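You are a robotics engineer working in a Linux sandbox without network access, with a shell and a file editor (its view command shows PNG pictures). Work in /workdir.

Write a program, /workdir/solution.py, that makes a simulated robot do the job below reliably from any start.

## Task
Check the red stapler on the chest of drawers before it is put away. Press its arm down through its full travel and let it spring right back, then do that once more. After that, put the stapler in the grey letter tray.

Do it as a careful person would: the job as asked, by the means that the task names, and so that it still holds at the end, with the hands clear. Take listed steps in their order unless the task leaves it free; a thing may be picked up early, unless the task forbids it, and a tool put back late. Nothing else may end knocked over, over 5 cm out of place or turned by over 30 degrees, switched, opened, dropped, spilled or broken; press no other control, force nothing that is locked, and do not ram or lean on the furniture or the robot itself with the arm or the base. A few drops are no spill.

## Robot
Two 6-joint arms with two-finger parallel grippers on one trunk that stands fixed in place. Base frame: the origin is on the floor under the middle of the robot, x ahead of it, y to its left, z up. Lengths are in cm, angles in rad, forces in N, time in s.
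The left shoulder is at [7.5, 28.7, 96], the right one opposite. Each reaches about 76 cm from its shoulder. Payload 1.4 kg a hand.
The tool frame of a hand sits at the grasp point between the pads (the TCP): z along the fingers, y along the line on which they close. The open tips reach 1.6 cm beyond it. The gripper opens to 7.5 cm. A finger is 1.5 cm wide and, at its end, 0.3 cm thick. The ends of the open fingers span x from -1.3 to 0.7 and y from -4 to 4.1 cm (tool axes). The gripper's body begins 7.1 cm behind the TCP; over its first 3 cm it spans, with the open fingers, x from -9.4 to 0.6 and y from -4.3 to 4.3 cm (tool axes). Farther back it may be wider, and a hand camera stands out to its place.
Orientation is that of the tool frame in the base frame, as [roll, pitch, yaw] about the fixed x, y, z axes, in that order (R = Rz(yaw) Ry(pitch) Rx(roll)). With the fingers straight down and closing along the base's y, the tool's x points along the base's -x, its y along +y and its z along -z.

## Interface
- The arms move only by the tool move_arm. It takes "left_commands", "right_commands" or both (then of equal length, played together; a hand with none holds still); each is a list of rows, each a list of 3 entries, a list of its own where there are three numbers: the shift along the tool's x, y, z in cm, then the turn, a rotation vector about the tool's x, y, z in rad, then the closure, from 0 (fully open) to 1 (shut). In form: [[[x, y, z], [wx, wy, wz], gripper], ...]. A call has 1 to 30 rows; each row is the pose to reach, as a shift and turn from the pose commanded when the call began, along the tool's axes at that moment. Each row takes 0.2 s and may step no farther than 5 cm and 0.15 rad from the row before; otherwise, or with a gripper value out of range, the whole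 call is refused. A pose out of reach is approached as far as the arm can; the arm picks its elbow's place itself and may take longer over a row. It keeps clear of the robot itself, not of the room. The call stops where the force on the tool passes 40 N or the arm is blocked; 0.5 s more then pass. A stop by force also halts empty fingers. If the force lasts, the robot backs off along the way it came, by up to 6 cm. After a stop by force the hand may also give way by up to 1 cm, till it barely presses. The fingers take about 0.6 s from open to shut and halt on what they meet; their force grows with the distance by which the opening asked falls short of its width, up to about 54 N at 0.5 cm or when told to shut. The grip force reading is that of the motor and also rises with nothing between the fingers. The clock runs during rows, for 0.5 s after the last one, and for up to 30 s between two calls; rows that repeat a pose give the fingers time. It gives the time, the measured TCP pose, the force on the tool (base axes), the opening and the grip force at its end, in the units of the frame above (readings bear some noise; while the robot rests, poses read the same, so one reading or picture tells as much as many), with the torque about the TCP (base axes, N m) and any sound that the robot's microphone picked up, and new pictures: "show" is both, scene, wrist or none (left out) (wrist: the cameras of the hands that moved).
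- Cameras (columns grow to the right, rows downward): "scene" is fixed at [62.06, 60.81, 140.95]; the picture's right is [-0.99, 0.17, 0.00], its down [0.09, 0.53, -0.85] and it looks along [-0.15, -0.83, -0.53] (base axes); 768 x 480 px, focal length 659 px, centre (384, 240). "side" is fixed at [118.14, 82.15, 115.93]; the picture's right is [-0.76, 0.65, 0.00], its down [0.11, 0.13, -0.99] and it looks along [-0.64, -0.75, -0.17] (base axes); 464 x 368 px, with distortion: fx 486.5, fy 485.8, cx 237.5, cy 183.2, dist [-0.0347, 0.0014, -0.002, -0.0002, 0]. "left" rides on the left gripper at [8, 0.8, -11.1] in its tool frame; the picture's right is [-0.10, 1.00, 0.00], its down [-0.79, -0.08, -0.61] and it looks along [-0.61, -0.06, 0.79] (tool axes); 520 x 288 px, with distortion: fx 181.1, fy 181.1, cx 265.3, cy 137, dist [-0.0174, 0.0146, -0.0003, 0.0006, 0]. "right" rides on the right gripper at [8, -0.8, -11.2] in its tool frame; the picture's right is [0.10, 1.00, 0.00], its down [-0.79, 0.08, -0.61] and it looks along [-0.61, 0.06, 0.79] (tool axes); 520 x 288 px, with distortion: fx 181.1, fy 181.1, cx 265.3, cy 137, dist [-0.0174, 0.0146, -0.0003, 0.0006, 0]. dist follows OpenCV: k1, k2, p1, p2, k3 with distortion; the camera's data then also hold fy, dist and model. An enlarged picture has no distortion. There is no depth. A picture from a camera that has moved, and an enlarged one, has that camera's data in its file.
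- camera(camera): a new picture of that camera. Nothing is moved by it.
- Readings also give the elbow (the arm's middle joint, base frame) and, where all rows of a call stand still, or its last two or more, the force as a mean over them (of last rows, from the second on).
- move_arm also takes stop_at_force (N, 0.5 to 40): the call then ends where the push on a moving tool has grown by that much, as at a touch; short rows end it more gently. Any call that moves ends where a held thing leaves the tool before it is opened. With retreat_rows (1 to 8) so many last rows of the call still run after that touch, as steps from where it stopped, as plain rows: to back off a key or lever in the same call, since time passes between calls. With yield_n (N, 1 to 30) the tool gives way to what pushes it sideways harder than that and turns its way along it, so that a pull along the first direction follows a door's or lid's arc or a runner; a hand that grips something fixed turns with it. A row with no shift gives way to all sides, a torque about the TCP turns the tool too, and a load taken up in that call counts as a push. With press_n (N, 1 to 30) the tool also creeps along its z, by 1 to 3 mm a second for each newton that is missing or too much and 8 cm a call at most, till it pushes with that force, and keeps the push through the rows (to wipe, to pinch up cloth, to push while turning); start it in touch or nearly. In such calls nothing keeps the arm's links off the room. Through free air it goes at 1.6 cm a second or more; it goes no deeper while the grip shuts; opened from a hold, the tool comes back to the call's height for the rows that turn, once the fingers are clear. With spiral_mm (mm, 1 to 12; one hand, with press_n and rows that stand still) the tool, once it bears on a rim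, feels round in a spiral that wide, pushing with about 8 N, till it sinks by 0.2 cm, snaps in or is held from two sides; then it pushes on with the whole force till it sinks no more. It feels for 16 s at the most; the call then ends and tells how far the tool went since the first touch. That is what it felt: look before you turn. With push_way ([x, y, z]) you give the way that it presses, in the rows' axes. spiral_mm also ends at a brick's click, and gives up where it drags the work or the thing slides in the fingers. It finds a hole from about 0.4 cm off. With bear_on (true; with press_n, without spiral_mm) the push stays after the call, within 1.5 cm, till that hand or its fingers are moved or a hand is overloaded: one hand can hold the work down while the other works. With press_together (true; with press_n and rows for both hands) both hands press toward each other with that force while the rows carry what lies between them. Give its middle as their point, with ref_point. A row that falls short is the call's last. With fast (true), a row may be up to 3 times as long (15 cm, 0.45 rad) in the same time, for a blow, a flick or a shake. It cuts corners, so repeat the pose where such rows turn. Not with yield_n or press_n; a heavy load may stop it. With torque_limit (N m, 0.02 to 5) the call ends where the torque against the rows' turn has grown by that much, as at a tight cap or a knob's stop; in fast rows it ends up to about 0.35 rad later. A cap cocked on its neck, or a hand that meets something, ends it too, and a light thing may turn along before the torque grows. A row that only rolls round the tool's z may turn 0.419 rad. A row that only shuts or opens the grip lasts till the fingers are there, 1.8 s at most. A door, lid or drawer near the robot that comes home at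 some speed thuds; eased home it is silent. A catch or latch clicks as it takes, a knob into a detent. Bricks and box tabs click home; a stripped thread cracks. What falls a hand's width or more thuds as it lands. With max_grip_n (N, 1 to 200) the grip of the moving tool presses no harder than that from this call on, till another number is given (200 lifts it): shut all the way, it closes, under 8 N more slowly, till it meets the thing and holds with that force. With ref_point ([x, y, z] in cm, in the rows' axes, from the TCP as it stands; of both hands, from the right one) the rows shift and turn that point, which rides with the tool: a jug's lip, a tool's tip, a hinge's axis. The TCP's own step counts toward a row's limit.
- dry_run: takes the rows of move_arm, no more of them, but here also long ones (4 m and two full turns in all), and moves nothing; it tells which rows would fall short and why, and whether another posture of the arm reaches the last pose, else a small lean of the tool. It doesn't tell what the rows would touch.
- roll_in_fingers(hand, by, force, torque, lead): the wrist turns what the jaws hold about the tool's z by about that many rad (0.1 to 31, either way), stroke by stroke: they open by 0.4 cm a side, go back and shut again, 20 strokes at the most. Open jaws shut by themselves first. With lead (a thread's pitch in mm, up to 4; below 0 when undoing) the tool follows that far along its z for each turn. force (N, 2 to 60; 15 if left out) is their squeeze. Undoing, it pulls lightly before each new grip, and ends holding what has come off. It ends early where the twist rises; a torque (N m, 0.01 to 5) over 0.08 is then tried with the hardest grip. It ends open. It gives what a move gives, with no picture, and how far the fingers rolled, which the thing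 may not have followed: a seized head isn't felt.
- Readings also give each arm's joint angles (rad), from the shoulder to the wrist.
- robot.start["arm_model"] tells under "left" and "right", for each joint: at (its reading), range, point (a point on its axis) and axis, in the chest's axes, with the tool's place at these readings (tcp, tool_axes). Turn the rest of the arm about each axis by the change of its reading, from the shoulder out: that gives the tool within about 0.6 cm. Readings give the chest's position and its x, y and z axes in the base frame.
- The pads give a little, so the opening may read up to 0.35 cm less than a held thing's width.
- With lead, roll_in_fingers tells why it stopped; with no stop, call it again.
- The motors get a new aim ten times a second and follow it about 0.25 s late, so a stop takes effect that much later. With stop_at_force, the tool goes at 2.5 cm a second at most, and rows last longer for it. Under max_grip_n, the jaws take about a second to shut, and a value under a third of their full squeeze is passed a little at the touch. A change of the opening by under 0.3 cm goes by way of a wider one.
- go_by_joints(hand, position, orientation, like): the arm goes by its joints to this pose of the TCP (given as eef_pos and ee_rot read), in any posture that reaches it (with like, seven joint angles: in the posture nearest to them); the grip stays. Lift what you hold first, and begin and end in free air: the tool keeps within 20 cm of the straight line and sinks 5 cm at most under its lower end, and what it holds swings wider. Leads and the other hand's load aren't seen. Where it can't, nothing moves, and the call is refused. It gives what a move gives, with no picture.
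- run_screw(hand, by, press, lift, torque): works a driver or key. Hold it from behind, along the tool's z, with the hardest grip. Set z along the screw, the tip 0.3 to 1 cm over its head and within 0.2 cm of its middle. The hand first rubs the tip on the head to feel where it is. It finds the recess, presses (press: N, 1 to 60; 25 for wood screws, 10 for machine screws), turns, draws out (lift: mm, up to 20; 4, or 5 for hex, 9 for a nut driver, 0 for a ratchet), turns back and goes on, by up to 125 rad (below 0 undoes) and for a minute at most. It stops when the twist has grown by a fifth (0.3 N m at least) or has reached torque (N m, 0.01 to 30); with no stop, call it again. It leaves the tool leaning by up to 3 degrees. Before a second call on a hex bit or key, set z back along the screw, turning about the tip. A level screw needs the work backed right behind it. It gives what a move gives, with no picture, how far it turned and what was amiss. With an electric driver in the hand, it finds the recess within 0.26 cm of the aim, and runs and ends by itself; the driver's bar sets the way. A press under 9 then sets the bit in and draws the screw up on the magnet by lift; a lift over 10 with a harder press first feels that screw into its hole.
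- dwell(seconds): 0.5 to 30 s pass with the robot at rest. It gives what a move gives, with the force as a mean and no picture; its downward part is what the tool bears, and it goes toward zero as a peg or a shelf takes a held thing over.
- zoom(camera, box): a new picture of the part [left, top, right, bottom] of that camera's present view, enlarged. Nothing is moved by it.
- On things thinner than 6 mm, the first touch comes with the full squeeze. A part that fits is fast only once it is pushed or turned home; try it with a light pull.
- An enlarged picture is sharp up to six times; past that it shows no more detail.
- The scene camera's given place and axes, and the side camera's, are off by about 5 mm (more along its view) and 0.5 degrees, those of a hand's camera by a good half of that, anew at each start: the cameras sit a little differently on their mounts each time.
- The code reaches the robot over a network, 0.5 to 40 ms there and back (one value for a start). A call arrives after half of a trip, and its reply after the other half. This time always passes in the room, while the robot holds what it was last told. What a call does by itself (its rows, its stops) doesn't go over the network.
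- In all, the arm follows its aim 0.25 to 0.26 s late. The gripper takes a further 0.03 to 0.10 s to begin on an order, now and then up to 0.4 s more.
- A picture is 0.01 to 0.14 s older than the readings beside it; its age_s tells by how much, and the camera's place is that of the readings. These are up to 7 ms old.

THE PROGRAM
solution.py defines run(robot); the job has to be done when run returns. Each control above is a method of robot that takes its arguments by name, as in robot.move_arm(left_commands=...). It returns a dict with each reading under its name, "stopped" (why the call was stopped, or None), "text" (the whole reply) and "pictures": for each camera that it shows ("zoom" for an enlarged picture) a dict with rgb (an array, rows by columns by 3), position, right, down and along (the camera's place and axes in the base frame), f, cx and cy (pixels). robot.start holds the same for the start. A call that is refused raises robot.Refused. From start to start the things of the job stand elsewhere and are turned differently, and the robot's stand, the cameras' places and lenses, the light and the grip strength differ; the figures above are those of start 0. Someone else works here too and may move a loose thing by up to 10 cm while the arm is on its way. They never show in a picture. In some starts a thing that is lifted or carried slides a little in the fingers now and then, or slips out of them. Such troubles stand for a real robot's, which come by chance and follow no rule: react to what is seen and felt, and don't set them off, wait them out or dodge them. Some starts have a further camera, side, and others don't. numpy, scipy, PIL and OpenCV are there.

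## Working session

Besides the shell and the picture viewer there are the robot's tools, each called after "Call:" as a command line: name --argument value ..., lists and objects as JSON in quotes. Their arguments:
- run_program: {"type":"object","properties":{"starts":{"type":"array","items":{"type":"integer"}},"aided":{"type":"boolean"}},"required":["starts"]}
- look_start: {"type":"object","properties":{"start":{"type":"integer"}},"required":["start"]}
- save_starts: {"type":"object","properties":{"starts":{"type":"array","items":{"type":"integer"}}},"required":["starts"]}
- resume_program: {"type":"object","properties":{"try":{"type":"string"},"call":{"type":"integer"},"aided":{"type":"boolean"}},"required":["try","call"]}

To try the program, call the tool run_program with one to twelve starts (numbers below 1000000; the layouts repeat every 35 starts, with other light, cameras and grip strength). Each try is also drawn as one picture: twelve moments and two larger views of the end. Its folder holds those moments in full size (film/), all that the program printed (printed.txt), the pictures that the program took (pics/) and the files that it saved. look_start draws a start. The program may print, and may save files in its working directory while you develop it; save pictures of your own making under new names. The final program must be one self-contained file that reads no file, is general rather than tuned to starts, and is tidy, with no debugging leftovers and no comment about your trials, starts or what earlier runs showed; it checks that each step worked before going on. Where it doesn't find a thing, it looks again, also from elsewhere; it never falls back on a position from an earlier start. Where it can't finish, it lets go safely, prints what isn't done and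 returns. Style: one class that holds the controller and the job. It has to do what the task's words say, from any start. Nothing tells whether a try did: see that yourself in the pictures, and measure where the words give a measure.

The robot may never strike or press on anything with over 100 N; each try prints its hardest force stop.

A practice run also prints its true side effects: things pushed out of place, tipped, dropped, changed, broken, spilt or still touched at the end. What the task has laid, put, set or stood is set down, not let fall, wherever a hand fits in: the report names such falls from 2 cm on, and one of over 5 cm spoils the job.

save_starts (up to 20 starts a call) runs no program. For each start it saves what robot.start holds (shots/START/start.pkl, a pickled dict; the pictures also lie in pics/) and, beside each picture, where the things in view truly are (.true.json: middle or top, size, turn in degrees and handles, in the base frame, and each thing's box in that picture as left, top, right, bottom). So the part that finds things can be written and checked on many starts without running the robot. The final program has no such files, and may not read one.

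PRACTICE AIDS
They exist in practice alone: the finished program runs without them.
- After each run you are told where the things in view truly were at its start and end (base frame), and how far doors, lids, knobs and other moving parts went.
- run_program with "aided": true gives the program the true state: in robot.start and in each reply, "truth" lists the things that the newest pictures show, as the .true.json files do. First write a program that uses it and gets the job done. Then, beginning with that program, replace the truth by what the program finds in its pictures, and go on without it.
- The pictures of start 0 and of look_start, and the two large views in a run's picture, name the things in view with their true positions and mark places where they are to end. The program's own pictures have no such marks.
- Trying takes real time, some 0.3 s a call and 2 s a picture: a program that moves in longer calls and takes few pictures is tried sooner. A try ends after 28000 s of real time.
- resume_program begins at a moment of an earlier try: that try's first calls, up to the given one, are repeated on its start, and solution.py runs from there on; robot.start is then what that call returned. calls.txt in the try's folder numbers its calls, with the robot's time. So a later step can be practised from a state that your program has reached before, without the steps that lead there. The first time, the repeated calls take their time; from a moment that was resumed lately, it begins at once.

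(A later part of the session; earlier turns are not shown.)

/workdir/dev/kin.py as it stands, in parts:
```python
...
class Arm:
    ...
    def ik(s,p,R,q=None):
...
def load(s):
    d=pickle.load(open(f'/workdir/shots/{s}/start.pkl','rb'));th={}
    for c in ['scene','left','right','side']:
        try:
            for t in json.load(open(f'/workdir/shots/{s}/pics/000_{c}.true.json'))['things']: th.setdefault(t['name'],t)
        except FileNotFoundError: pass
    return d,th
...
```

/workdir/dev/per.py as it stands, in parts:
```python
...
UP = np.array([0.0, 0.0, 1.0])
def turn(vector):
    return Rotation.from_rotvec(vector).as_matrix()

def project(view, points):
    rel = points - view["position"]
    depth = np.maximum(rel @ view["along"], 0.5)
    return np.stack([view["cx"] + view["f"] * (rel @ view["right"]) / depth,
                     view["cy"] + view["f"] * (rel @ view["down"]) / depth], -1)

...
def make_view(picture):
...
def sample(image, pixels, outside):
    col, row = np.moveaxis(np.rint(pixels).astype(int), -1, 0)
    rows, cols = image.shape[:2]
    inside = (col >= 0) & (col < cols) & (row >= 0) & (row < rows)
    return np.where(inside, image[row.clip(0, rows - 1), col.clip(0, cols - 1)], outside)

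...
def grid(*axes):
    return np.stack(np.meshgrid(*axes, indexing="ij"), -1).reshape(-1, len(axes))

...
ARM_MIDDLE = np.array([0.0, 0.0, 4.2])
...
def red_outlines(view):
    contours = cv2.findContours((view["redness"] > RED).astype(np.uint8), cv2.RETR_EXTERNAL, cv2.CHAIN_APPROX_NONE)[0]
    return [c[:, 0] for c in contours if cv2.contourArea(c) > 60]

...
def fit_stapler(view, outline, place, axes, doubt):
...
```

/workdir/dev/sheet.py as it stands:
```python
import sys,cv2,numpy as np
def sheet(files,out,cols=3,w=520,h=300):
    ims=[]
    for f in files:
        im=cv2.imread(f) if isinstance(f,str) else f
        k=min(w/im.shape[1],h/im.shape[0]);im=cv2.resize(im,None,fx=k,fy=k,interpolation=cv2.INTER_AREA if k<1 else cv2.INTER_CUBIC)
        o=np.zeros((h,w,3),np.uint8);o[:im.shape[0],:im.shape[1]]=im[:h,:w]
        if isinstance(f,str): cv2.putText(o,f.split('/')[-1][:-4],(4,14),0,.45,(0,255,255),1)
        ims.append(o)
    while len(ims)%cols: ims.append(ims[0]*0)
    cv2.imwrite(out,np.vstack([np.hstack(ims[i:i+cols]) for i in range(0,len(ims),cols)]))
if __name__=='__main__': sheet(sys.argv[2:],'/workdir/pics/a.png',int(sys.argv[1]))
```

Call:
run_program --starts '[5]' --aided true

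```text
start 5: the program ran to its end; ended at 77 s after 65 calls; force stops 0; side effects: none; picture: runs/005_start5/film.png
truly, at the start (base frame, cm): stapler arm middle [62.7, 5.2, 84.1], turned to -0.0 degrees (shut 0.0, open 9.0); stapler middle [62.8, 5.1, 81.6], turned 140.0 degrees; tray top [51.7, -12.1, 80.4], turned -130.0 degrees; letter tray middle [51.7, -12.1, 83.2], turned -130.0 degrees
truly, at the end (base frame, cm): stapler arm middle [61.2, 5.8, 84.1], turned to -0.0 degrees (shut 0.0, open 9.0); stapler middle [61.3, 5.8, 81.6], turned 140.0 degrees; tray top [51.7, -12.1, 80.4], turned -130.0 degrees; cream paper creaser middle [65.8, 11.6, 80.3], turned 138.0 degrees; index card middle [70.1, 23.5, 80.1], turned -133.0 degrees; letter tray middle [51.7, -12.1, 83.2], turned -130.0 degrees; top chest drawer middle [66.4, 9.9, 67.9], slid to 0.0 (shut 0.0, open 34.3); dial middle [82.7, -2.1, 84.8], turned to 0.0 degrees (shut 0.0, open 355.0); kitchen timer middle [82.7, -2.1, 81.7], turned -135.0 degrees; pen pot middle [91.9, 7.1, 84.9], turned 135.0 degrees; rubber stamp middle [80.8, 34.1, 83.9], turned -135.0 degrees; second chest drawer middle [66.4, 10.0, 51.5], slid to 0.0 (shut 0.0, open 34.3); ink pad middle [99.0, 22.6, 80.8], turned -135.0 degrees
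truly, parts that move: stapler arm turns from 0 (shut) to 9 (open) degrees: -0 at the start, -0 to 9 on the way, -0 at the end; dial turns from 0 (shut) to 355 (open) degrees: 0 at the start, 0 to 0 on the way, 0 at the end; top chest drawer slides from 0 (shut) to 343 (open) mm: 0 at the start, 0 to 0 on the way, 0 at the end; second chest drawer slides from 0 (shut) to 343 (open) mm: 0 at the start, 0 to 0 on the way, 0 at the end
 [0.02 0.15] [1.2, -0.2]
over 6 [0.05 0.03 0.62] [] [0.05 0.03] [-0.7]
down 8 [ 0.23 -0.07  0.99] [0.99] [ 0.23 -0.07] [1.1, 1.6]
shut t 58.7 cmd [62.8  5.1 83.6] err [ 0.23 -0.19  0.98] [-0.55 -0.75 -0.24] F [-5.6, 2.4, 0.1] w 3.56 None (0.0, [62.9, 5.3, 84.2])
51.8
lift 8 [-0.85  0.19 -2.82] [-2.81 -2.79] [-0.88  0.17] [-4.5, -4.1, -4.5]
held t 63.6 cmd [60.8  6.1 91.6] err [-0.88  0.17 -2.78] [ 1.29  3.74 -0.14] F [-0.2, -0.9, -4.6] w 3.56 None (-0.0, [59.7, 6.6, 88.3])
{'name': 'stapler', 'centre': [59.6, 6.5, 85.8], 'size': [15.0, 3.8, 3.2], 'yaw': 140.0, 'tilt': 6, 'foot_top_z': [83.4, 88.1]}
dn t 64.4 cmd [60.8  6.1 90.6] err [-0.7   0.09 -1.91] [ 1.03  3.22 -0.19] F [4.1, -1.1, -1.6] w 3.56 None (-0.0, [59.9, 6.5, 88.2])
dn t 65.1 cmd [60.8  6.1 89.6] err [-0.85  0.12 -1.69] [ 1.05  3.12 -0.11] F [3.9, -1.2, -1.5] w 3.56 None (-0.0, [59.8, 6.6, 87.4])
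dn t 65.8 cmd [60.8  6.1 88.6] err [-0.87  0.16 -1.28] [ 0.84  2.78 -0.19] F [1.9, -0.2, -0.5] w 3.56 None (-0.0, [59.8, 6.6, 86.9])
dn t 66.6 cmd [60.8  6.1 87.6] err [-0.8   0.11 -0.73] [ 0.63  2.14 -0.17] F [1.4, -1.2, 0.1] w 3.56 None (-0.0, [59.8, 6.6, 86.4])
dn t 67.3 cmd [60.8  6.1 86.6] err [-0.87  0.16 -0.62] [ 0.63  2.14 -0.17] F [0.5, 0.3, -0.4] w 3.56 None (-0.0, [59.8, 6.6, 85.6])
dn t 68.1 cmd [60.8  6.1 85.6] err [-0.86  0.15 -0.63] [ 0.63  2.14 -0.17] F [2.0, 0.2, 0.2] w 3.56 None (-0.0, [59.8, 6.6, 84.6])
dn t 68.8 cmd [60.8  6.1 84.6] err [-0.47 -0.02  0.18] [ 0.27  1.02 -0.12] F [0.4, 0.8, 1.1] w 3.56 None (-0.0, [60.2, 6.5, 84.4])
dn t 69.5 cmd [60.8  6.1 83.6] err [-0.16 -0.16  0.92] [-0.15  0.03 -0.18] F [-0.9, -0.8, 2.4] w 3.56 None (0.6, [60.5, 6.3, 84.2])
dn t 70.3 cmd [60.8  6.1 82.6] err [ 0.35 -0.42  1.75] [-0.88 -1.37 -0.19] F [-2.4, 1.2, 3.7] w 3.56 None (0.9, [61.0, 6.0, 84.1])
dn t 71.0 cmd [60.8  6.1 81.6] err [ 0.5  -0.49  2.53] [-1.18 -1.72 -0.36] F [0.4, -0.5, 6.2] w 3.56 None (2.5, [61.1, 5.9, 83.9])
dn t 71.8 cmd [60.8  6.1 80.6] err [ 0.59 -0.62  2.96] [-1.45 -1.8  -0.64] F [-5.0, 1.5, 6.9] w 3.53 None (6.4, [61.2, 5.8, 83.5])
dn t 72.5 cmd [60.8  6.1 79.6] err [ 0.6  -0.71  3.55] [-1.85 -1.98 -0.64] F [-6.8, 3.2, 9.9] w 3.53 None (9.0, [61.2, 5.8, 83.2])
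open t 74.5 cmd [60.8  6.1 79.6] err [ 0.67 -0.92  4.07] [-2.21 -2.28 -0.84] F [1.5, -0.7, -0.4] w 7.5 None (-0.0, [61.2, 5.8, 84.1])
{'name': 'stapler', 'centre': [61.3, 5.8, 81.6], 'size': [15.0, 3.8, 3.2], 'yaw': 140.0, 'tilt': 0, 'foot_top_z': [80.0, 83.2]}
lift 8 [-0.85  0.14 -1.09] [] [-0.85  0.14] [-2.2]
```

```bash
cd /workdir/runs/005_start5; head -22 printed.txt | cut -c1-200; ls pics | grep png | tr '\n' ' '
```

```text
high t 4.2 cmd [59.8  6.1 95.6] err [-0.11  0.43  0.25] [0.03 0.25 0.62] F [-11.9, 4.9, -2.4] w 7.5 None (-0.0, [62.7, 5.2, 84.1])
dn 3 [0.16 0.27 0.92] [0.92 0.91 0.89] [0.14 0.26] [2.3, 1.5, 1.4, 1.9]
up 3 [-0.09  0.35 -1.18] [-1.21 -1.2  -1.19] [-0.09  0.33] [-0.1, -0.7, -0.4, -1.3]
dn 6 [0.04 0.15 0.68] [0.68 0.67 0.66] [0.02 0.14] [1.3, 1.5, 1.8, 1.2]
up 6 [-0.12  0.28 -1.25] [-1.26 -1.25 -1.24] [-0.13  0.21] [-1.7, -2.0, -1.5, -3.0]
dn 12 [0.09 0.13 0.79] [0.79 0.78 0.77] [0.09 0.15] [2.1, 1.8, 2.6, 1.4]
up 12 [ 0.04  0.14 -0.91] [-0.92 -0.91 -0.89] [0.05 0.12] [-2.5, -1.9, -1.6, -1.8]
dn 8 [0.05 0.05 0.81] [0.81 0.8  0.79] [0.04 0.04] [1.2, 0.6, 1.2, 1.5]
y 3 [ 0.11 -0.06  0.67] [0.66] [ 0.11 -0.06] [1.8, 1.9]
y 3 [ 0.07 -0.15  0.43] [0.44] [ 0.07 -0.15] [0.6, 0.9]
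y 3 [-0.01 -0.24  0.21] [0.2] [-0.01 -0.23] [1.3, 0.7]
y 3 [-0.02 -0.05  0.18] [0.18] [-0.02 -0.06] [1.2, 0.4]
y 3 [-0.12  0.08  0.2 ] [0.2] [-0.12  0.07] [-0.4, -0.9]
y 3 [0.02 0.16 0.45] [0.46] [0.02 0.15] [1.2, -0.2]
over 6 [0.05 0.03 0.62] [] [0.05 0.03] [-0.7]
down 8 [ 0.23 -0.07  0.99] [0.99] [ 0.23 -0.07] [1.1, 1.6]
shut t 58.7 cmd [62.8  5.1 83.6] err [ 0.23 -0.19  0.98] [-0.55 -0.75 -0.24] F [-5.6, 2.4, 0.1] w 3.56 None (0.0, [62.9, 5.3, 84.2])
51.8
lift 8 [-0.85  0.19 -2.82] [-2.81 -2.79] [-0.88  0.17] [-4.5, -4.1, -4.5]
held t 63.6 cmd [60.8  6.1 91.6] err [-0.88  0.17 -2.78] [ 1.29  3.74 -0.14] F [-0.2, -0.9, -4.6] w 3.56 None (-0.0, [59.7, 6.6, 88.3])
{'name': 'stapler', 'centre': [59.6, 6.5, 85.8], 'size': [15.0, 3.8, 3.2], 'yaw': 140.0, 'tilt': 6, 'foot_top_z': [83.4, 88.1]}
dn t 64.4 cmd [60.8  6.1 90.6] err [-0.7   0.09 -1.91] [ 1.03  3.22 -0.19] F [4.1, -1.1, -1.6] w 3.56 None (-0.0, [59.9, 6.5, 88.2])
000_left.png 000_right.png 000_scene.png 000_side.png 052_left.png 056_left.png 056_scene.png 060_left.png 060_scene.png 061_side.png 062_left.png 063_left.png 064_left.png 065_left.png 066_left.png 067_left.png 068_left.png 070_left.png 071_left.png 072_left.png 073_left.png 074_left.png 075_left.png 075_scene.png 
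```

```bash
cd /workdir/runs/005_start5/pics; python3 /workdir/dev/sheet.py 2 052_left.png 056_left.png 060_left.png 060_scene.png
```

```text
(no output)
```

View /workdir/pics/a.png

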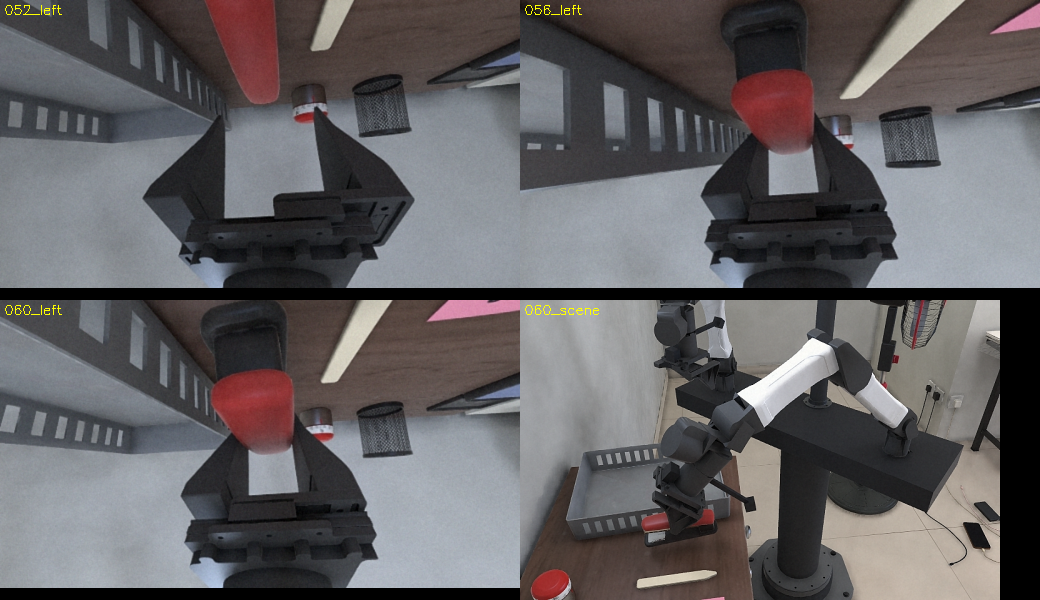

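```bash
cd /workdir/dev; python3 - <<'E'
from kin import *
from per import *
import glob
np.set_printoptions(precision=1,suppress=True,linewidth=200)
for f in sorted(glob.glob('../runs/00[345]_*/log.pkl')):
    n=0
    for tag,r in pickle.load(open(f,'rb'))[1:]:
        if 'left' not in r['pictures']: continue
        if tag=='dn':
            n+=1
            if n%4: continue
        T=r['truth'];T={t['name']:t for t in(T['things'] if isinstance(T,dict) else T)}
        if 'stapler' not in T or T['stapler']['tilt']: continue
        st=T['stapler'];v=make_view(r['pictures']['left']);p=np.r_[st['centre'][:2],80];R=turn(UP*np.radians(st['yaw']+180))
        F=[fit_stapler(v,o,p,R,[1.5,1.5,.8,.06,.06,.1,.1*(tag=='dn')]) for o in red_outlines(v)]
        if not F: continue
        g=min(F,key=lambda g:g['cost'])
        print(f[8:-8],tag,(g['place']+g['axes']@ARM_MIDDLE-p-R@ARM_MIDDLE)@R,np.degrees(Rot.from_matrix(R.T@g['axes']).as_rotvec()),f"c{g['cost']:.1f} e{g['on_edge']:.2f} f{g['filled']:.2f} tr{np.degrees(g['travel']):.1f}/{T['stapler arm']['now']}")
o=[]
for s in range(35):
    d,th=load(s);v=make_view(d['pictures']['left']);p=np.array(d['left_eef_pos']);R=Rot.from_euler('xyz',d['left_ee_rot']).as_matrix()
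    g=np.log(v['grey']+10);sh=np.arange(-.9,.91,.05);sc=[]
    for k in sh:
        P=grid([.6],[-1,1],np.linspace(-4,0,12));out=P*[1,3.75+.12,1]+[0,k,0];inn=P*[1,3.75-.12,1]+[0,k,0]
        out[:,0]=inn[:,0]=-1.0+(P[:,2]-1.6)*.45
        sc.append((sample(g,project(v,inn@R.T+p),0)-sample(g,project(v,out@R.T+p),0)).reshape(2,-1).mean(1))
    o.append(sh[np.argmax(sc,0)])
np.set_printoptions(precision=2);print(np.array(o).T)
E
```

```text
003_start2 high [ 1.2 -0.7 -0.2] [-0.5 -2.4 -1.4] c3.4 e1.00 f0.96 tr0.0/-0.0
003_start2 low [ 0.2 -0.5 -0.9] [ 0.1 -4.1 -1. ] c4.7 e1.00 f0.95 tr0.0/-0.0
003_start2 shut [ 0.2 -0.5 -0.8] [ 0.6 -4.6 -1.1] c5.4 e0.99 f0.95 tr0.0/-0.0
003_start2 dn [ 0.2 -0.5 -1.2] [ 0.3 -3.  -1.1] c6.2 e0.96 f0.95 tr-2.2/-0.0
003_start2 dn [-0.1 -0.4 -1.4] [-0.1 -3.2 -1.1] c9.3 e0.90 f0.90 tr-2.1/-0.0
003_start2 dn [-0.2 -0.5 -1.5] [-0.3 -2.8 -1.1] c13.8 e0.84 f0.87 tr0.0/3.0
003_start2 dn [-0.3 -0.4 -1.7] [ 0.  -1.5 -1.2] c16.7 e0.79 f0.83 tr4.5/9.0
003_start2 up [ 0.2 -0.3 -0.8] [ 0.1 -4.4 -1.2] c5.7 e0.98 f0.95 tr0.0/-0.0
004_start0 high [ 3.1 -0.3  6.7] [-0.5 -9.1 -2. ] c52.5 e0.83 f0.99 tr0.0/-0.0
004_start0 low [ 0.4 -0.8  2.2] [-0.3 -3.  -0.5] c10.3 e0.94 f0.98 tr0.0/-0.0
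004_start16 high [2.6 0.8 4.3] [ 1.  -6.5  0.2] c21.7 e1.00 f0.95 tr0.0/-0.0
004_start16 low [ 0.4 -0.2  1.4] [ 0.4 -3.4  0.5] c12.8 e0.82 f0.87 tr0.0/-0.0
004_start28 high [-0.3  1.2  0.1] [-0.6 -0.5  4.3] c48.1 e0.44 f0.03 tr0.0/-0.0
004_start28 low [-0.6 -0.3 -0.2] [-0.7 -1.   1. ] c6.1 e0.98 f0.96 tr0.0/-0.0
004_start32 high [-3.  -7.5  4. ] [ 0.9  7.8 13.3] c79.3 e0.29 f0.02 tr0.0/-0.0
004_start32 low [-0.3 -0.4 -0.6] [ 1.3 -0.4 -1.4] c10.8 e0.84 f0.94 tr0.0/-0.0
004_start4 low [-0.6 -0.1 -2.4] [-2.2  3.9  2.1] c11.2 e0.96 f0.96 tr0.0/-0.0
005_start5 over [ 1.  -0.4  0.2] [ 1.1 -0.3  1.2] c4.3 e0.99 f0.98 tr0.0/-0.0
005_start5 dn [ 0.1 -0.7 -0.1] [-0.9  2.6 -4.4] c9.5 e0.88 f0.95 tr7.9/9.0
005_start5 open [ 0.2 -0.7 -0.3] [-1.2  5.9 -2.6] c7.6 e0.92 f0.96 tr0.0/-0.0
[[ 0.1  -0.2   0.15 -0.2  -0.1   0.25  0.25  0.45  0.2  -0.05  0.25 -0.2  -0.05 -0.2   0.05 -0.2   0.15 -0.3  -0.05  0.3   0.3   0.05  0.15  0.4   0.3   0.   -0.05  0.05  0.3   0.2   0.2   0.35
   0.1   0.1  -0.25]
 [-0.1   0.   -0.1  -0.3   0.05  0.    0.2   0.15  0.25 -0.3   0.05 -0.2   0.   -0.45 -0.15 -0.3   0.   -0.45 -0.35 -0.1  -0.05  0.05 -0.1   0.3  -0.05 -0.25  0.05  0.2   0.    0.3   0.2   0.2
   0.05  0.   -0.55]]
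```

```bash
cd /workdir/dev; cat > p1_head.py <<'E'
"""Press the red stapler's arm down twice, then set the stapler into the grey letter tray.

Lengths are in cm and angles in rad. A pose is a place and a matrix whose columns are its axes.
The stapler's origin is the middle of its sole, with x toward its nose and z up.
"""
import cv2
import numpy as np
from scipy.optimize import least_squares
from scipy.spatial.transform import Rotation

UP = np.array([0.0, 0.0, 1.0])
TOP = 80.0  # height of the chest of drawers

# The letter tray: half width and length, heights over the chest, half width of its open end.
TRAY_HALF = np.array([12.6, 17.1])
TRAY_WALL, TRAY_LIP, TRAY_FLOOR = 6.5, 1.2, 0.4
TRAY_MOUTH = 9.7

# The stapler's red arm as cross sections: x, half width, underside, top.
ARM_SECTIONS = np.array([
    (-7.02, 0.87, 3.22, 3.84), (-6.65, 1.59, 2.55, 4.01), (-6.06, 1.73, 2.39, 4.14),
    (-2.84, 1.82, 3.06, 4.88), (0.63, 1.82, 3.56, 5.47), (3.33, 1.83, 3.90, 5.64),
    (5.54, 1.74, 4.04, 5.58), (6.56, 1.55, 4.16, 5.52), (7.09, 0.75, 4.57, 5.44)])
ARM_MIDDLE = np.array([0.0, 0.0, 4.2])
HINGE = np.array([-5.9, 0.0, 2.4])
FULL_TRAVEL = np.radians(9)
STAPLER_HALF = np.array([7.5, 1.9])
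STAPLER_HEIGHT = 5.6
GRIP_HEIGHT = 3.8
RED = 0.35  # redness that parts red plastic from brown wood

FINGERTIP = np.array([0.2, 0.0, 1.4])  # centre of the rounded end of the shut fingers
FULL_OPENING = 7.5


# ---------------------------------------------------------------- geometry

def turn(vector):
    return Rotation.from_rotvec(vector).as_matrix()


def turn_of(matrix):
    return Rotation.from_matrix(matrix).as_rotvec()


def grid(*axes):
    return np.stack(np.meshgrid(*axes, indexing="ij"), -1).reshape(-1, len(axes)).astype(float)


def level_way(yaw):
    return np.stack([np.cos(yaw), np.sin(yaw), np.zeros_like(yaw)], -1)


def yaw_of(way):
    return np.arctan2(way[..., 1], way[..., 0])


def tool_axes(heading, lean):
    """Fingers down, leaning forward toward the heading, and closing level across it."""
    ahead = level_way(heading)
    lean = np.asarray(lean)[..., None]
    z = ahead * np.sin(lean) - UP * np.cos(lean)
    y = np.cross(UP, ahead)
    return np.stack([np.cross(y, z), y, z], -1)


def seen_from(spot, points):
    """Level coordinates of points in the frame of something at spot = (x, y, yaw)."""
    return (points[..., :2] - spot[:2]) @ turn(UP * spot[2])[:2, :2]


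def outside_box(flat, half):
    """Signed level distance from the outline of a rectangle."""
    over = np.abs(flat) - half
    return np.linalg.norm(np.maximum(over, 0), axis=-1) + np.minimum(over.max(-1), 0)
E
cat > p3_plan.py <<'E'


# ---------------------------------------------------------------- reach and clearance

def arm_dimensions(start, hand):
    model = start["arm_model"][hand]
    joints = np.array(model["point"], float)
    roll = np.array(model["axis"][6])
    knuckle = joints[6] + roll * ((joints[5] - joints[6]) @ roll)
    foot = np.r_[joints[0, :2], joints[1, 2]]
    return dict(shoulder=foot + start["chest position"],
                offset=np.linalg.norm(joints[1] - foot),
                upper=np.linalg.norm(joints[3] - joints[1]),
                fore=np.linalg.norm(joints[4] - joints[3]),
                wrist=np.linalg.norm(knuckle - joints[4]),
                knuckle=np.array(model["tool_axes"]) @ (knuckle - model["tcp"]))


def spare_reach(arm, place, axes):
    """Roughly how many cm a tool pose keeps from a stretched elbow and from the wrist's stops."""
    knuckle = place + axes @ arm["knuckle"] - arm["shoulder"]
    outward = level_way(yaw_of(knuckle))
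    fingers = axes[..., 2]
    slope = np.arctan2((fingers * outward).sum(-1), -fingers[..., 2])
    out = (knuckle * outward).sum(-1) - arm["offset"] - arm["wrist"] * np.sin(slope)
    up = knuckle[..., 2] + arm["wrist"] * np.cos(slope)
    span = np.hypot(out, up)
    bend = (span ** 2 + arm["fore"] ** 2 - arm["upper"] ** 2) / (2 * span * arm["fore"])
    pitch = np.arctan2(out, -up) - np.arccos(bend.clip(-1, 1)) - slope
    back = -outward * np.cos(slope)[..., None] - UP * np.sin(slope)[..., None]
    roll = np.arccos((axes[..., 0] * back).sum(-1).clip(-1, 1))
    stretch = arm["upper"] + arm["fore"] - 0.8 - span
    return np.min([stretch, 15 * (1.7 - pitch), 15 * (pitch + 1.2), 15 * (1.95 - roll)], axis=0)


def within_reach(arm, place, axes):
    """The place, drawn toward the shoulder as far as it takes to reach it."""
    inward = -level_way(yaw_of(place + axes @ arm["knuckle"] - arm["shoulder"]))
    places = place + np.arange(0, 25, 0.05)[:, None] * inward
    return places[np.argmax(spare_reach(arm, places, axes) >= 0)]


def hand_balls(opening):
    """Balls (x, y, z, radius) in the tool frame that cover the fingers, the camera and its stalk."""
    balls = [(8.7, 0.9, -12.0, 1.7), (6.5, 0.7, -11.9, 0.8), (4.5, 0.5, -11.8, 0.8),
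             (2.0, 0.3, -11.7, 0.8), (0.0, 0.0, -7.3, 1.0), (0.0, -4.0, -7.3, 1.0), (0.0, 4.0, -7.3, 1.0)]
    for z, back in ((1.4, -1.0), (-0.5, -2.0), (-2.0, -2.8), (-3.5, -3.8), (-5.0, -5.5), (-6.3, -8.5)):
        half = 0.15 + 0.125 * (1.6 - z)
        balls += [(x, side * (opening / 2 + half), z, half) for side in (-1, 1) for x in (0.6 - half, back)]
    return np.array(balls)


def hand_points(place, axes, balls):
    return place[..., None, :] + balls[:, :3] @ np.swapaxes(axes, -1, -2)


def room_around(place, axes, opening, tray):
    """Room between the hand and the tray's walls or the chest: for the camera, and for the fingers."""
    balls = hand_balls(opening)
    points = hand_points(place, axes, balls)
    height = points[..., 2] - TOP
    beside = outside_box(seen_from(tray, points), TRAY_HALF)
    wall = np.hypot(beside, np.maximum(height - TRAY_WALL, 0)) - 0.2 - balls[:, 3]
    camera = np.minimum(wall[..., :4].min(-1), height[..., 0] - balls[0, 3])
    return camera, wall[..., 4:].min(-1)


def lacking(value, wanted):
    return np.maximum(wanted - value, 0) ** 2


def reach_cost(arm, place, axes, rise):
    spare = np.minimum(spare_reach(arm, place, axes), spare_reach(arm, place + rise * UP, axes))
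    return 0.4 * lacking(spare, 2.0) + 30 * lacking(spare, 0.3)


def press_pose(stapler, style):
    """Tool pose at which the shut fingers just touch the top of the stapler's arm."""
    along, heading, lean, roll = np.moveaxis(style, -1, 0)
    axes = tool_axes(yaw_of(stapler["axes"][:, 0]) + heading, lean) @ turn(roll[..., None] * UP)
    top = np.interp(along, ARM_SECTIONS[:, 0], ARM_SECTIONS[:, 3]) + 0.4
    touch = np.stack([along, 0 * along, top], -1) @ stapler["axes"].T + stapler["place"]
    return touch - axes @ FINGERTIP, axes


def plan_press(arm, stapler, tray):
    """Choose where on the arm to press, and the tool's heading from the nose, lean and roll."""
    styles = grid([1.5, 2.5, 3.5], np.radians(np.arange(0, 360, 10)),
                  np.radians(np.arange(24, 80, 3)), np.radians([0, -25, 25, -50, 50]))
    place, axes = press_pose(stapler, styles)
    camera, fingers = room_around(place - 2.0 * UP, axes, 0.0, tray)
    along, heading, lean, roll = styles.T
    cost = (reach_cost(arm, place, axes, 3.0) + lacking(camera, 3.0) + 20 * lacking(camera, 1.2)
            + lacking(fingers, 1.5) + 0.3 * (3.5 - along) + 4 * np.sin(heading) ** 2 + lean ** 2 + 2 * roll ** 2)
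    return styles[cost.argmin()], cost.min()


def grip_pose(stapler, style):
    """Tool pose with the fingers on both sides of the stapler's arm."""
    along, heading, lean = np.moveaxis(style, -1, 0)[:3]
    hold = np.stack([along, 0 * along, GRIP_HEIGHT + 0.13 * along], -1)
    return (hold @ stapler["axes"].T + stapler["place"],
            tool_axes(yaw_of(stapler["axes"][:, 0]) + heading, lean))


def plan_set_down(arm, tray, lean, aheads):
    """For each distance of the stapler's middle ahead of the TCP: the cost, TCP place and heading
    of the best spot in the tray."""
    spots = grid(np.arange(-8, 8.1, 1.0), np.arange(-12, 12.1, 1.5), np.radians(np.arange(-72, 73, 6)))
    place = np.c_[spots[:, :2] @ turn(UP * tray[2])[:2, :2].T + tray[:2],
                  np.full(len(spots), TOP + TRAY_FLOOR + GRIP_HEIGHT)]
    heading = yaw_of(place - arm["shoulder"]) + spots[:, 2]
    axes = tool_axes(heading, lean)
    camera, fingers = room_around(place, axes, 6.0, tray)
    cost = (reach_cost(arm, place, axes, 5.0) + 0.6 * lacking(camera, 3.5) + 20 * lacking(camera, 1.2)
            + 0.6 * lacking(fingers, 2.5) + 0.003 * (spots[:, :2] ** 2).sum(1) + 0.3 * spots[:, 2] ** 2)
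    plans = []
    for ahead in aheads:
        corners = grid([ahead - STAPLER_HALF[0], ahead + STAPLER_HALF[0]], [-STAPLER_HALF[1], STAPLER_HALF[1]], [0])
        corners = hand_points(place, turn(heading[:, None] * UP), corners)
        room = -outside_box(seen_from(tray, corners), TRAY_HALF).max(1) - 0.3
        total = cost + 0.6 * lacking(room, 4.0) + 20 * lacking(room, 1.8)
        best = total.argmin()
        plans.append((total[best], place[best], heading[best]))
    return plans


def plan_grip(arm, stapler, tray):
    """Choose the grip (place along the arm, heading, lean, opening) that suits both pick and place."""
    alongs = np.array([-3.0, -1.5, 0.0, 1.5, 3.0])
    best = (np.inf, None)
    for lean in np.radians(np.arange(21, 67, 3)):
        set_down = np.array([plan[0] for plan in plan_set_down(arm, tray, lean, alongs)])
        for opening in (FULL_OPENING, 6.5, 5.6):
            along, end, skew = grid(alongs, [0, np.pi], np.radians(np.arange(-24, 25, 6))).T
            styles = np.c_[along, end + skew, np.full(len(end), lean), np.full(len(end), opening)]
            place, axes = grip_pose(stapler, styles)
            camera, fingers = room_around(place, axes, opening, tray)
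            play = opening / 2 * np.cos(skew) - 2.2 * np.abs(np.sin(skew)) - STAPLER_HALF[1]
            cost = (reach_cost(arm, place, axes, 5.0) + lacking(camera, 2.8) + 20 * lacking(camera, 1.0)
                    + 2 * lacking(fingers, 1.0) + lacking(play, 1.8) + 20 * lacking(play, 0.7) + 12 * skew ** 2
                    + 0.12 * along ** 2 + 0.5 * lean ** 2 + np.interp(-along * np.cos(end), alongs, set_down))
            if cost.min() < best[0]:
                best = (cost.min(), styles[cost.argmin()])
    return best[1], best[0]
E
cat > tplan.py <<'E'
from kin import *
import time
exec(open('p1_head.py').read()+open('p3_plan.py').read())
np.set_printoptions(precision=1,suppress=True,linewidth=200)
d,th=load(0);arm=arm_dimensions(d,'left');A=Arm(d,'left');rng=np.random.default_rng(0);bad=0;n=0
for i in range(400):
    p=rng.uniform([35,-25,82],[75,30,100]);R=tool_axes(rng.uniform(-2,1.3),rng.uniform(0,1.3))@turn(UP*rng.uniform(-1,1))
    if spare_reach(arm,p,R)>0: n+=1;bad+=not A.ik(p,R,np.array([.4,.7,1.4,.6,1.57,0]))[1]
print('ik',n,bad)
for s in range(35):
    d,th=load(s);st=th['stapler'];t=th['letter tray'];t0=time.time()
    S=dict(place=np.r_[st['centre'][:2],80],axes=turn(UP*np.radians(st['yaw']+180)));tray=np.r_[t['centre'][:2],np.radians(t['yaw'])]
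    a,c=plan_press(arm,S,tray);p,R=press_pose(S,a)
    o=f"{s} P {a[0]} {np.degrees(a[1:]).round().astype(int)} c{c:.1f} r{spare_reach(arm,p+3*UP,R):.1f} {np.array(room_around(p-2*UP,R,0,tray))}"
    g,c=plan_grip(arm,S,tray);p,R=grip_pose(S,g)
    o+=f" G {g[0]} {np.degrees(g[1:3]).round().astype(int)} {g[3]} c{c:.1f} r{spare_reach(arm,p+5*UP,R):.1f} {np.array(room_around(p,R,g[3],tray))}"
    c,p,h=plan_set_down(arm,tray,g[2],[-g[0]*np.sign(np.cos(g[1]))])[0];R=tool_axes(h,g[2])
    print(o+f" S c{c:.1f} r{spare_reach(arm,p+5*UP,R):.1f} {np.array(room_around(p,R,6,tray))}")
print(time.time()-t0)
E
python3 tplan.py
```

```text
ik 163 0
0 P 3.5 [ 0 60 25] c1.6 r2.1 [2.7 2.6] G -1.5 [ 0 51] 7.5 c0.7 r2.5 [2.7 1.5] S c0.1 r8.9 [3.3 7.2]
1 P 3.5 [180  36   0] c0.4 r2.5 [8.2 7.3] G 0.0 [180  42] 7.5 c0.3 r1.9 [5.2 2.1] S c0.0 r8.9 [3.9 6.4]
2 P 3.5 [180  24   0] c0.2 r2.3 [7.4 3.6] G 0.0 [180  42] 5.6 c1.6 r6.8 [3.8 0.5] S c0.0 r2.4 [3.5 7.2]
3 P 3.5 [10 57 25] c1.5 r2.2 [3.5 2.1] G -1.5 [ 0 51] 7.5 c1.1 r1.4 [2.7 2.5] S c0.3 r1.8 [3.3 6.1]
4 P 2.5 [ 0 57  0] c1.7 r1.4 [2.5 1.6] G -1.5 [-6 51] 6.5 c1.9 r1.6 [2.7 0.5] S c0.1 r6.8 [3.3 7. ]
5 P 3.5 [ 0 51  0] c0.8 r2.0 [4.2 3.7] G 0.0 [ 0 51] 7.5 c0.4 r4.6 [2.9 1.9] S c0.1 r2.2 [3.3 7.2]
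6 P 3.5 [180  39   0] c0.5 r2.1 [5.9 2.8] G 1.5 [180  42] 6.5 c2.4 r1.1 [3.5 0.5] S c0.8 r5.3 [2.8 4.4]
7 P 3.5 [ 0 48  0] c0.7 r2.1 [5.  7.8] G 0.0 [ 0 42] 7.5 c0.3 r2.3 [5.2 6.3] S c0.0 r2.4 [3.6 6.3]
8 P 3.5 [190  54   0] c1.0 r2.4 [3.3 8.9] G 3.0 [192  51] 7.5 c3.2 r1.3 [3.3 6.2] S c0.7 r8.2 [3.2 2.1]
9 P 3.5 [ 0 39  0] c0.5 r1.8 [5.4 4.9] G -1.5 [ 0 33] 7.5 c1.0 r3.7 [6.9 1.5] S c0.5 r2.8 [3.3 4.8]
10 P 3.5 [180  51   0] c0.8 r2.3 [4.2 3.9] G 3.0 [180  51] 7.5 c1.9 r1.1 [3.3 3. ] S c0.1 r2.4 [3.3 5.5]
11 P 2.5 [350  60  25] c2.2 r1.5 [2.6 1.4] G 0.0 [-18  54] 7.5 c4.1 r1.2 [1.8 1.1] S c0.6 r2.2 [2.5 6.1]
12 P 3.5 [180  42   0] c0.5 r1.9 [6.6 6.8] G 3.0 [180  45] 7.5 c1.6 r2.4 [4.8 3.3] S c0.2 r3.6 [3.1 3.2]
13 P 3.5 [180  24   0] c0.2 r2.1 [11.1  6.7] G 1.5 [180  33] 7.5 c1.0 r4.0 [7.6 3.4] S c0.6 r1.7 [3.3 3.9]
14 P 3.5 [ 0 42  0] c0.5 r1.8 [6.6 2.7] G -3.0 [ 0 39] 5.6 c3.3 r5.7 [5.6 0.3] S c0.3 r4.0 [3.1 4.5]
15 P 3.5 [180  27   0] c0.2 r2.4 [7.4 3. ] G 1.5 [180  30] 6.5 c1.2 r1.9 [4.8 0.9] S c0.5 r1.8 [3.5 6. ]
16 P 3.5 [ 0 45  0] c0.6 r2.1 [5.8 2.7] G -3.0 [ 0 42] 5.6 c3.5 r6.3 [4.8 0.3] S c0.4 r2.1 [2.8 4.4]
17 P 3.5 [180  39   0] c0.5 r2.3 [7.4 4.7] G 0.0 [180  45] 7.5 c0.4 r1.7 [4.4 1.9] S c0.0 r4.0 [3.6 7.1]
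18 P 3.5 [180  36   0] c0.4 r1.9 [8.2 6.2] G 1.5 [180  42] 7.5 c1.3 r2.3 [5.4 3.9] S c0.8 r3.7 [2.8 4.4]
19 P 3.5 [180  33   0] c0.3 r2.0 [6.7 4.4] G 0.0 [180  48] 7.5 c0.4 r4.8 [3.7 1.8] S c0.0 r2.6 [3.4 7.3]
20 P 3.5 [180  33   0] c0.3 r2.0 [8.9 4.6] G 1.5 [180  39] 6.5 c1.2 r2.6 [6.1 0.9] S c0.5 r2.7 [3.1 4.8]
21 P 3.5 [10 48  0] c0.8 r2.3 [5.  5.5] G 0.0 [ 0 48] 7.5 c0.4 r2.5 [3.7 4.9] S c0.0 r4.0 [3.4 7.2]
22 P 1.5 [350  60  25] c2.6 r1.3 [2.6 1.6] G -3.0 [-6 51] 6.5 c4.3 r1.3 [2.5 0.2] S c0.7 r7.0 [3.2 2.1]
23 P 3.5 [10 51  0] c0.9 r1.7 [4.2 6.8] G 0.0 [ 0 51] 7.5 c0.5 r1.9 [2.9 6. ] S c0.1 r1.8 [3.3 5.9]
24 P 3.5 [ 0 54  0] c0.9 r1.8 [3.3 6.2] G -1.5 [ 0 42] 7.5 c1.5 r1.2 [5. 5.] S c0.7 r4.1 [2.8 4.5]
25 P 3.5 [180  24   0] c0.2 r1.7 [11.1  5.9] G 0.0 [180  42] 7.5 c0.3 r5.3 [5.2 1.1] S c0.0 r2.1 [3.3 6.3]
26 P 3.5 [180  42   0] c0.5 r2.3 [6.6 9.2] G 3.0 [180  45] 7.5 c2.0 r2.8 [4.8 6.6] S c0.6 r2.0 [3.5 2.8]
27 P 3.5 [180  27   0] c0.2 r2.6 [10.4  7. ] G 1.5 [180  33] 7.5 c0.9 r3.5 [7.6 2.8] S c0.5 r2.8 [3.3 5.6]
28 P 3.5 [180  30   0] c0.3 r2.1 [9.  5.2] G 3.0 [180  45] 7.5 c1.7 r4.9 [4.8 1.9] S c0.3 r1.5 [3.1 3.2]
29 P 3.5 [180  24   0] c0.2 r2.2 [11.1  7.6] G 1.5 [180  39] 7.5 c1.1 r6.8 [6.1 3.8] S c0.6 r1.6 [3.1 4.8]
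30 P 3.5 [180  51   0] c0.8 r2.6 [4.2 5.2] G 3.0 [180  51] 7.5 c2.7 r1.5 [3.3 2. ] S c1.1 r1.2 [2.7 2.2]
31 P 3.5 [180  33   0] c0.3 r1.9 [8.9 5.1] G 1.5 [180  42] 7.5 c1.3 r3.6 [5.4 0.9] S c0.8 r2.1 [2.8 4.4]
32 P 3.5 [190  42   0] c0.7 r1.7 [6.6 7.6] G 3.0 [186  48] 7.5 c2.2 r2.3 [4.1 3.8] S c0.6 r6.0 [3.3 2.5]
33 P 3.5 [180  51   0] c0.8 r2.2 [4.2 7.1] G 1.5 [186  51] 7.5 c1.1 r1.3 [3.1 3.7] S c0.1 r3.0 [3.3 7. ]
34 P 3.5 [ 0 39  0] c0.5 r2.2 [7.4 4.3] G 0.0 [ 0 45] 7.5 c0.3 r6.1 [4.4 1.6] S c0.0 r2.6 [3.5 7.2]
0.9601020812988281
```

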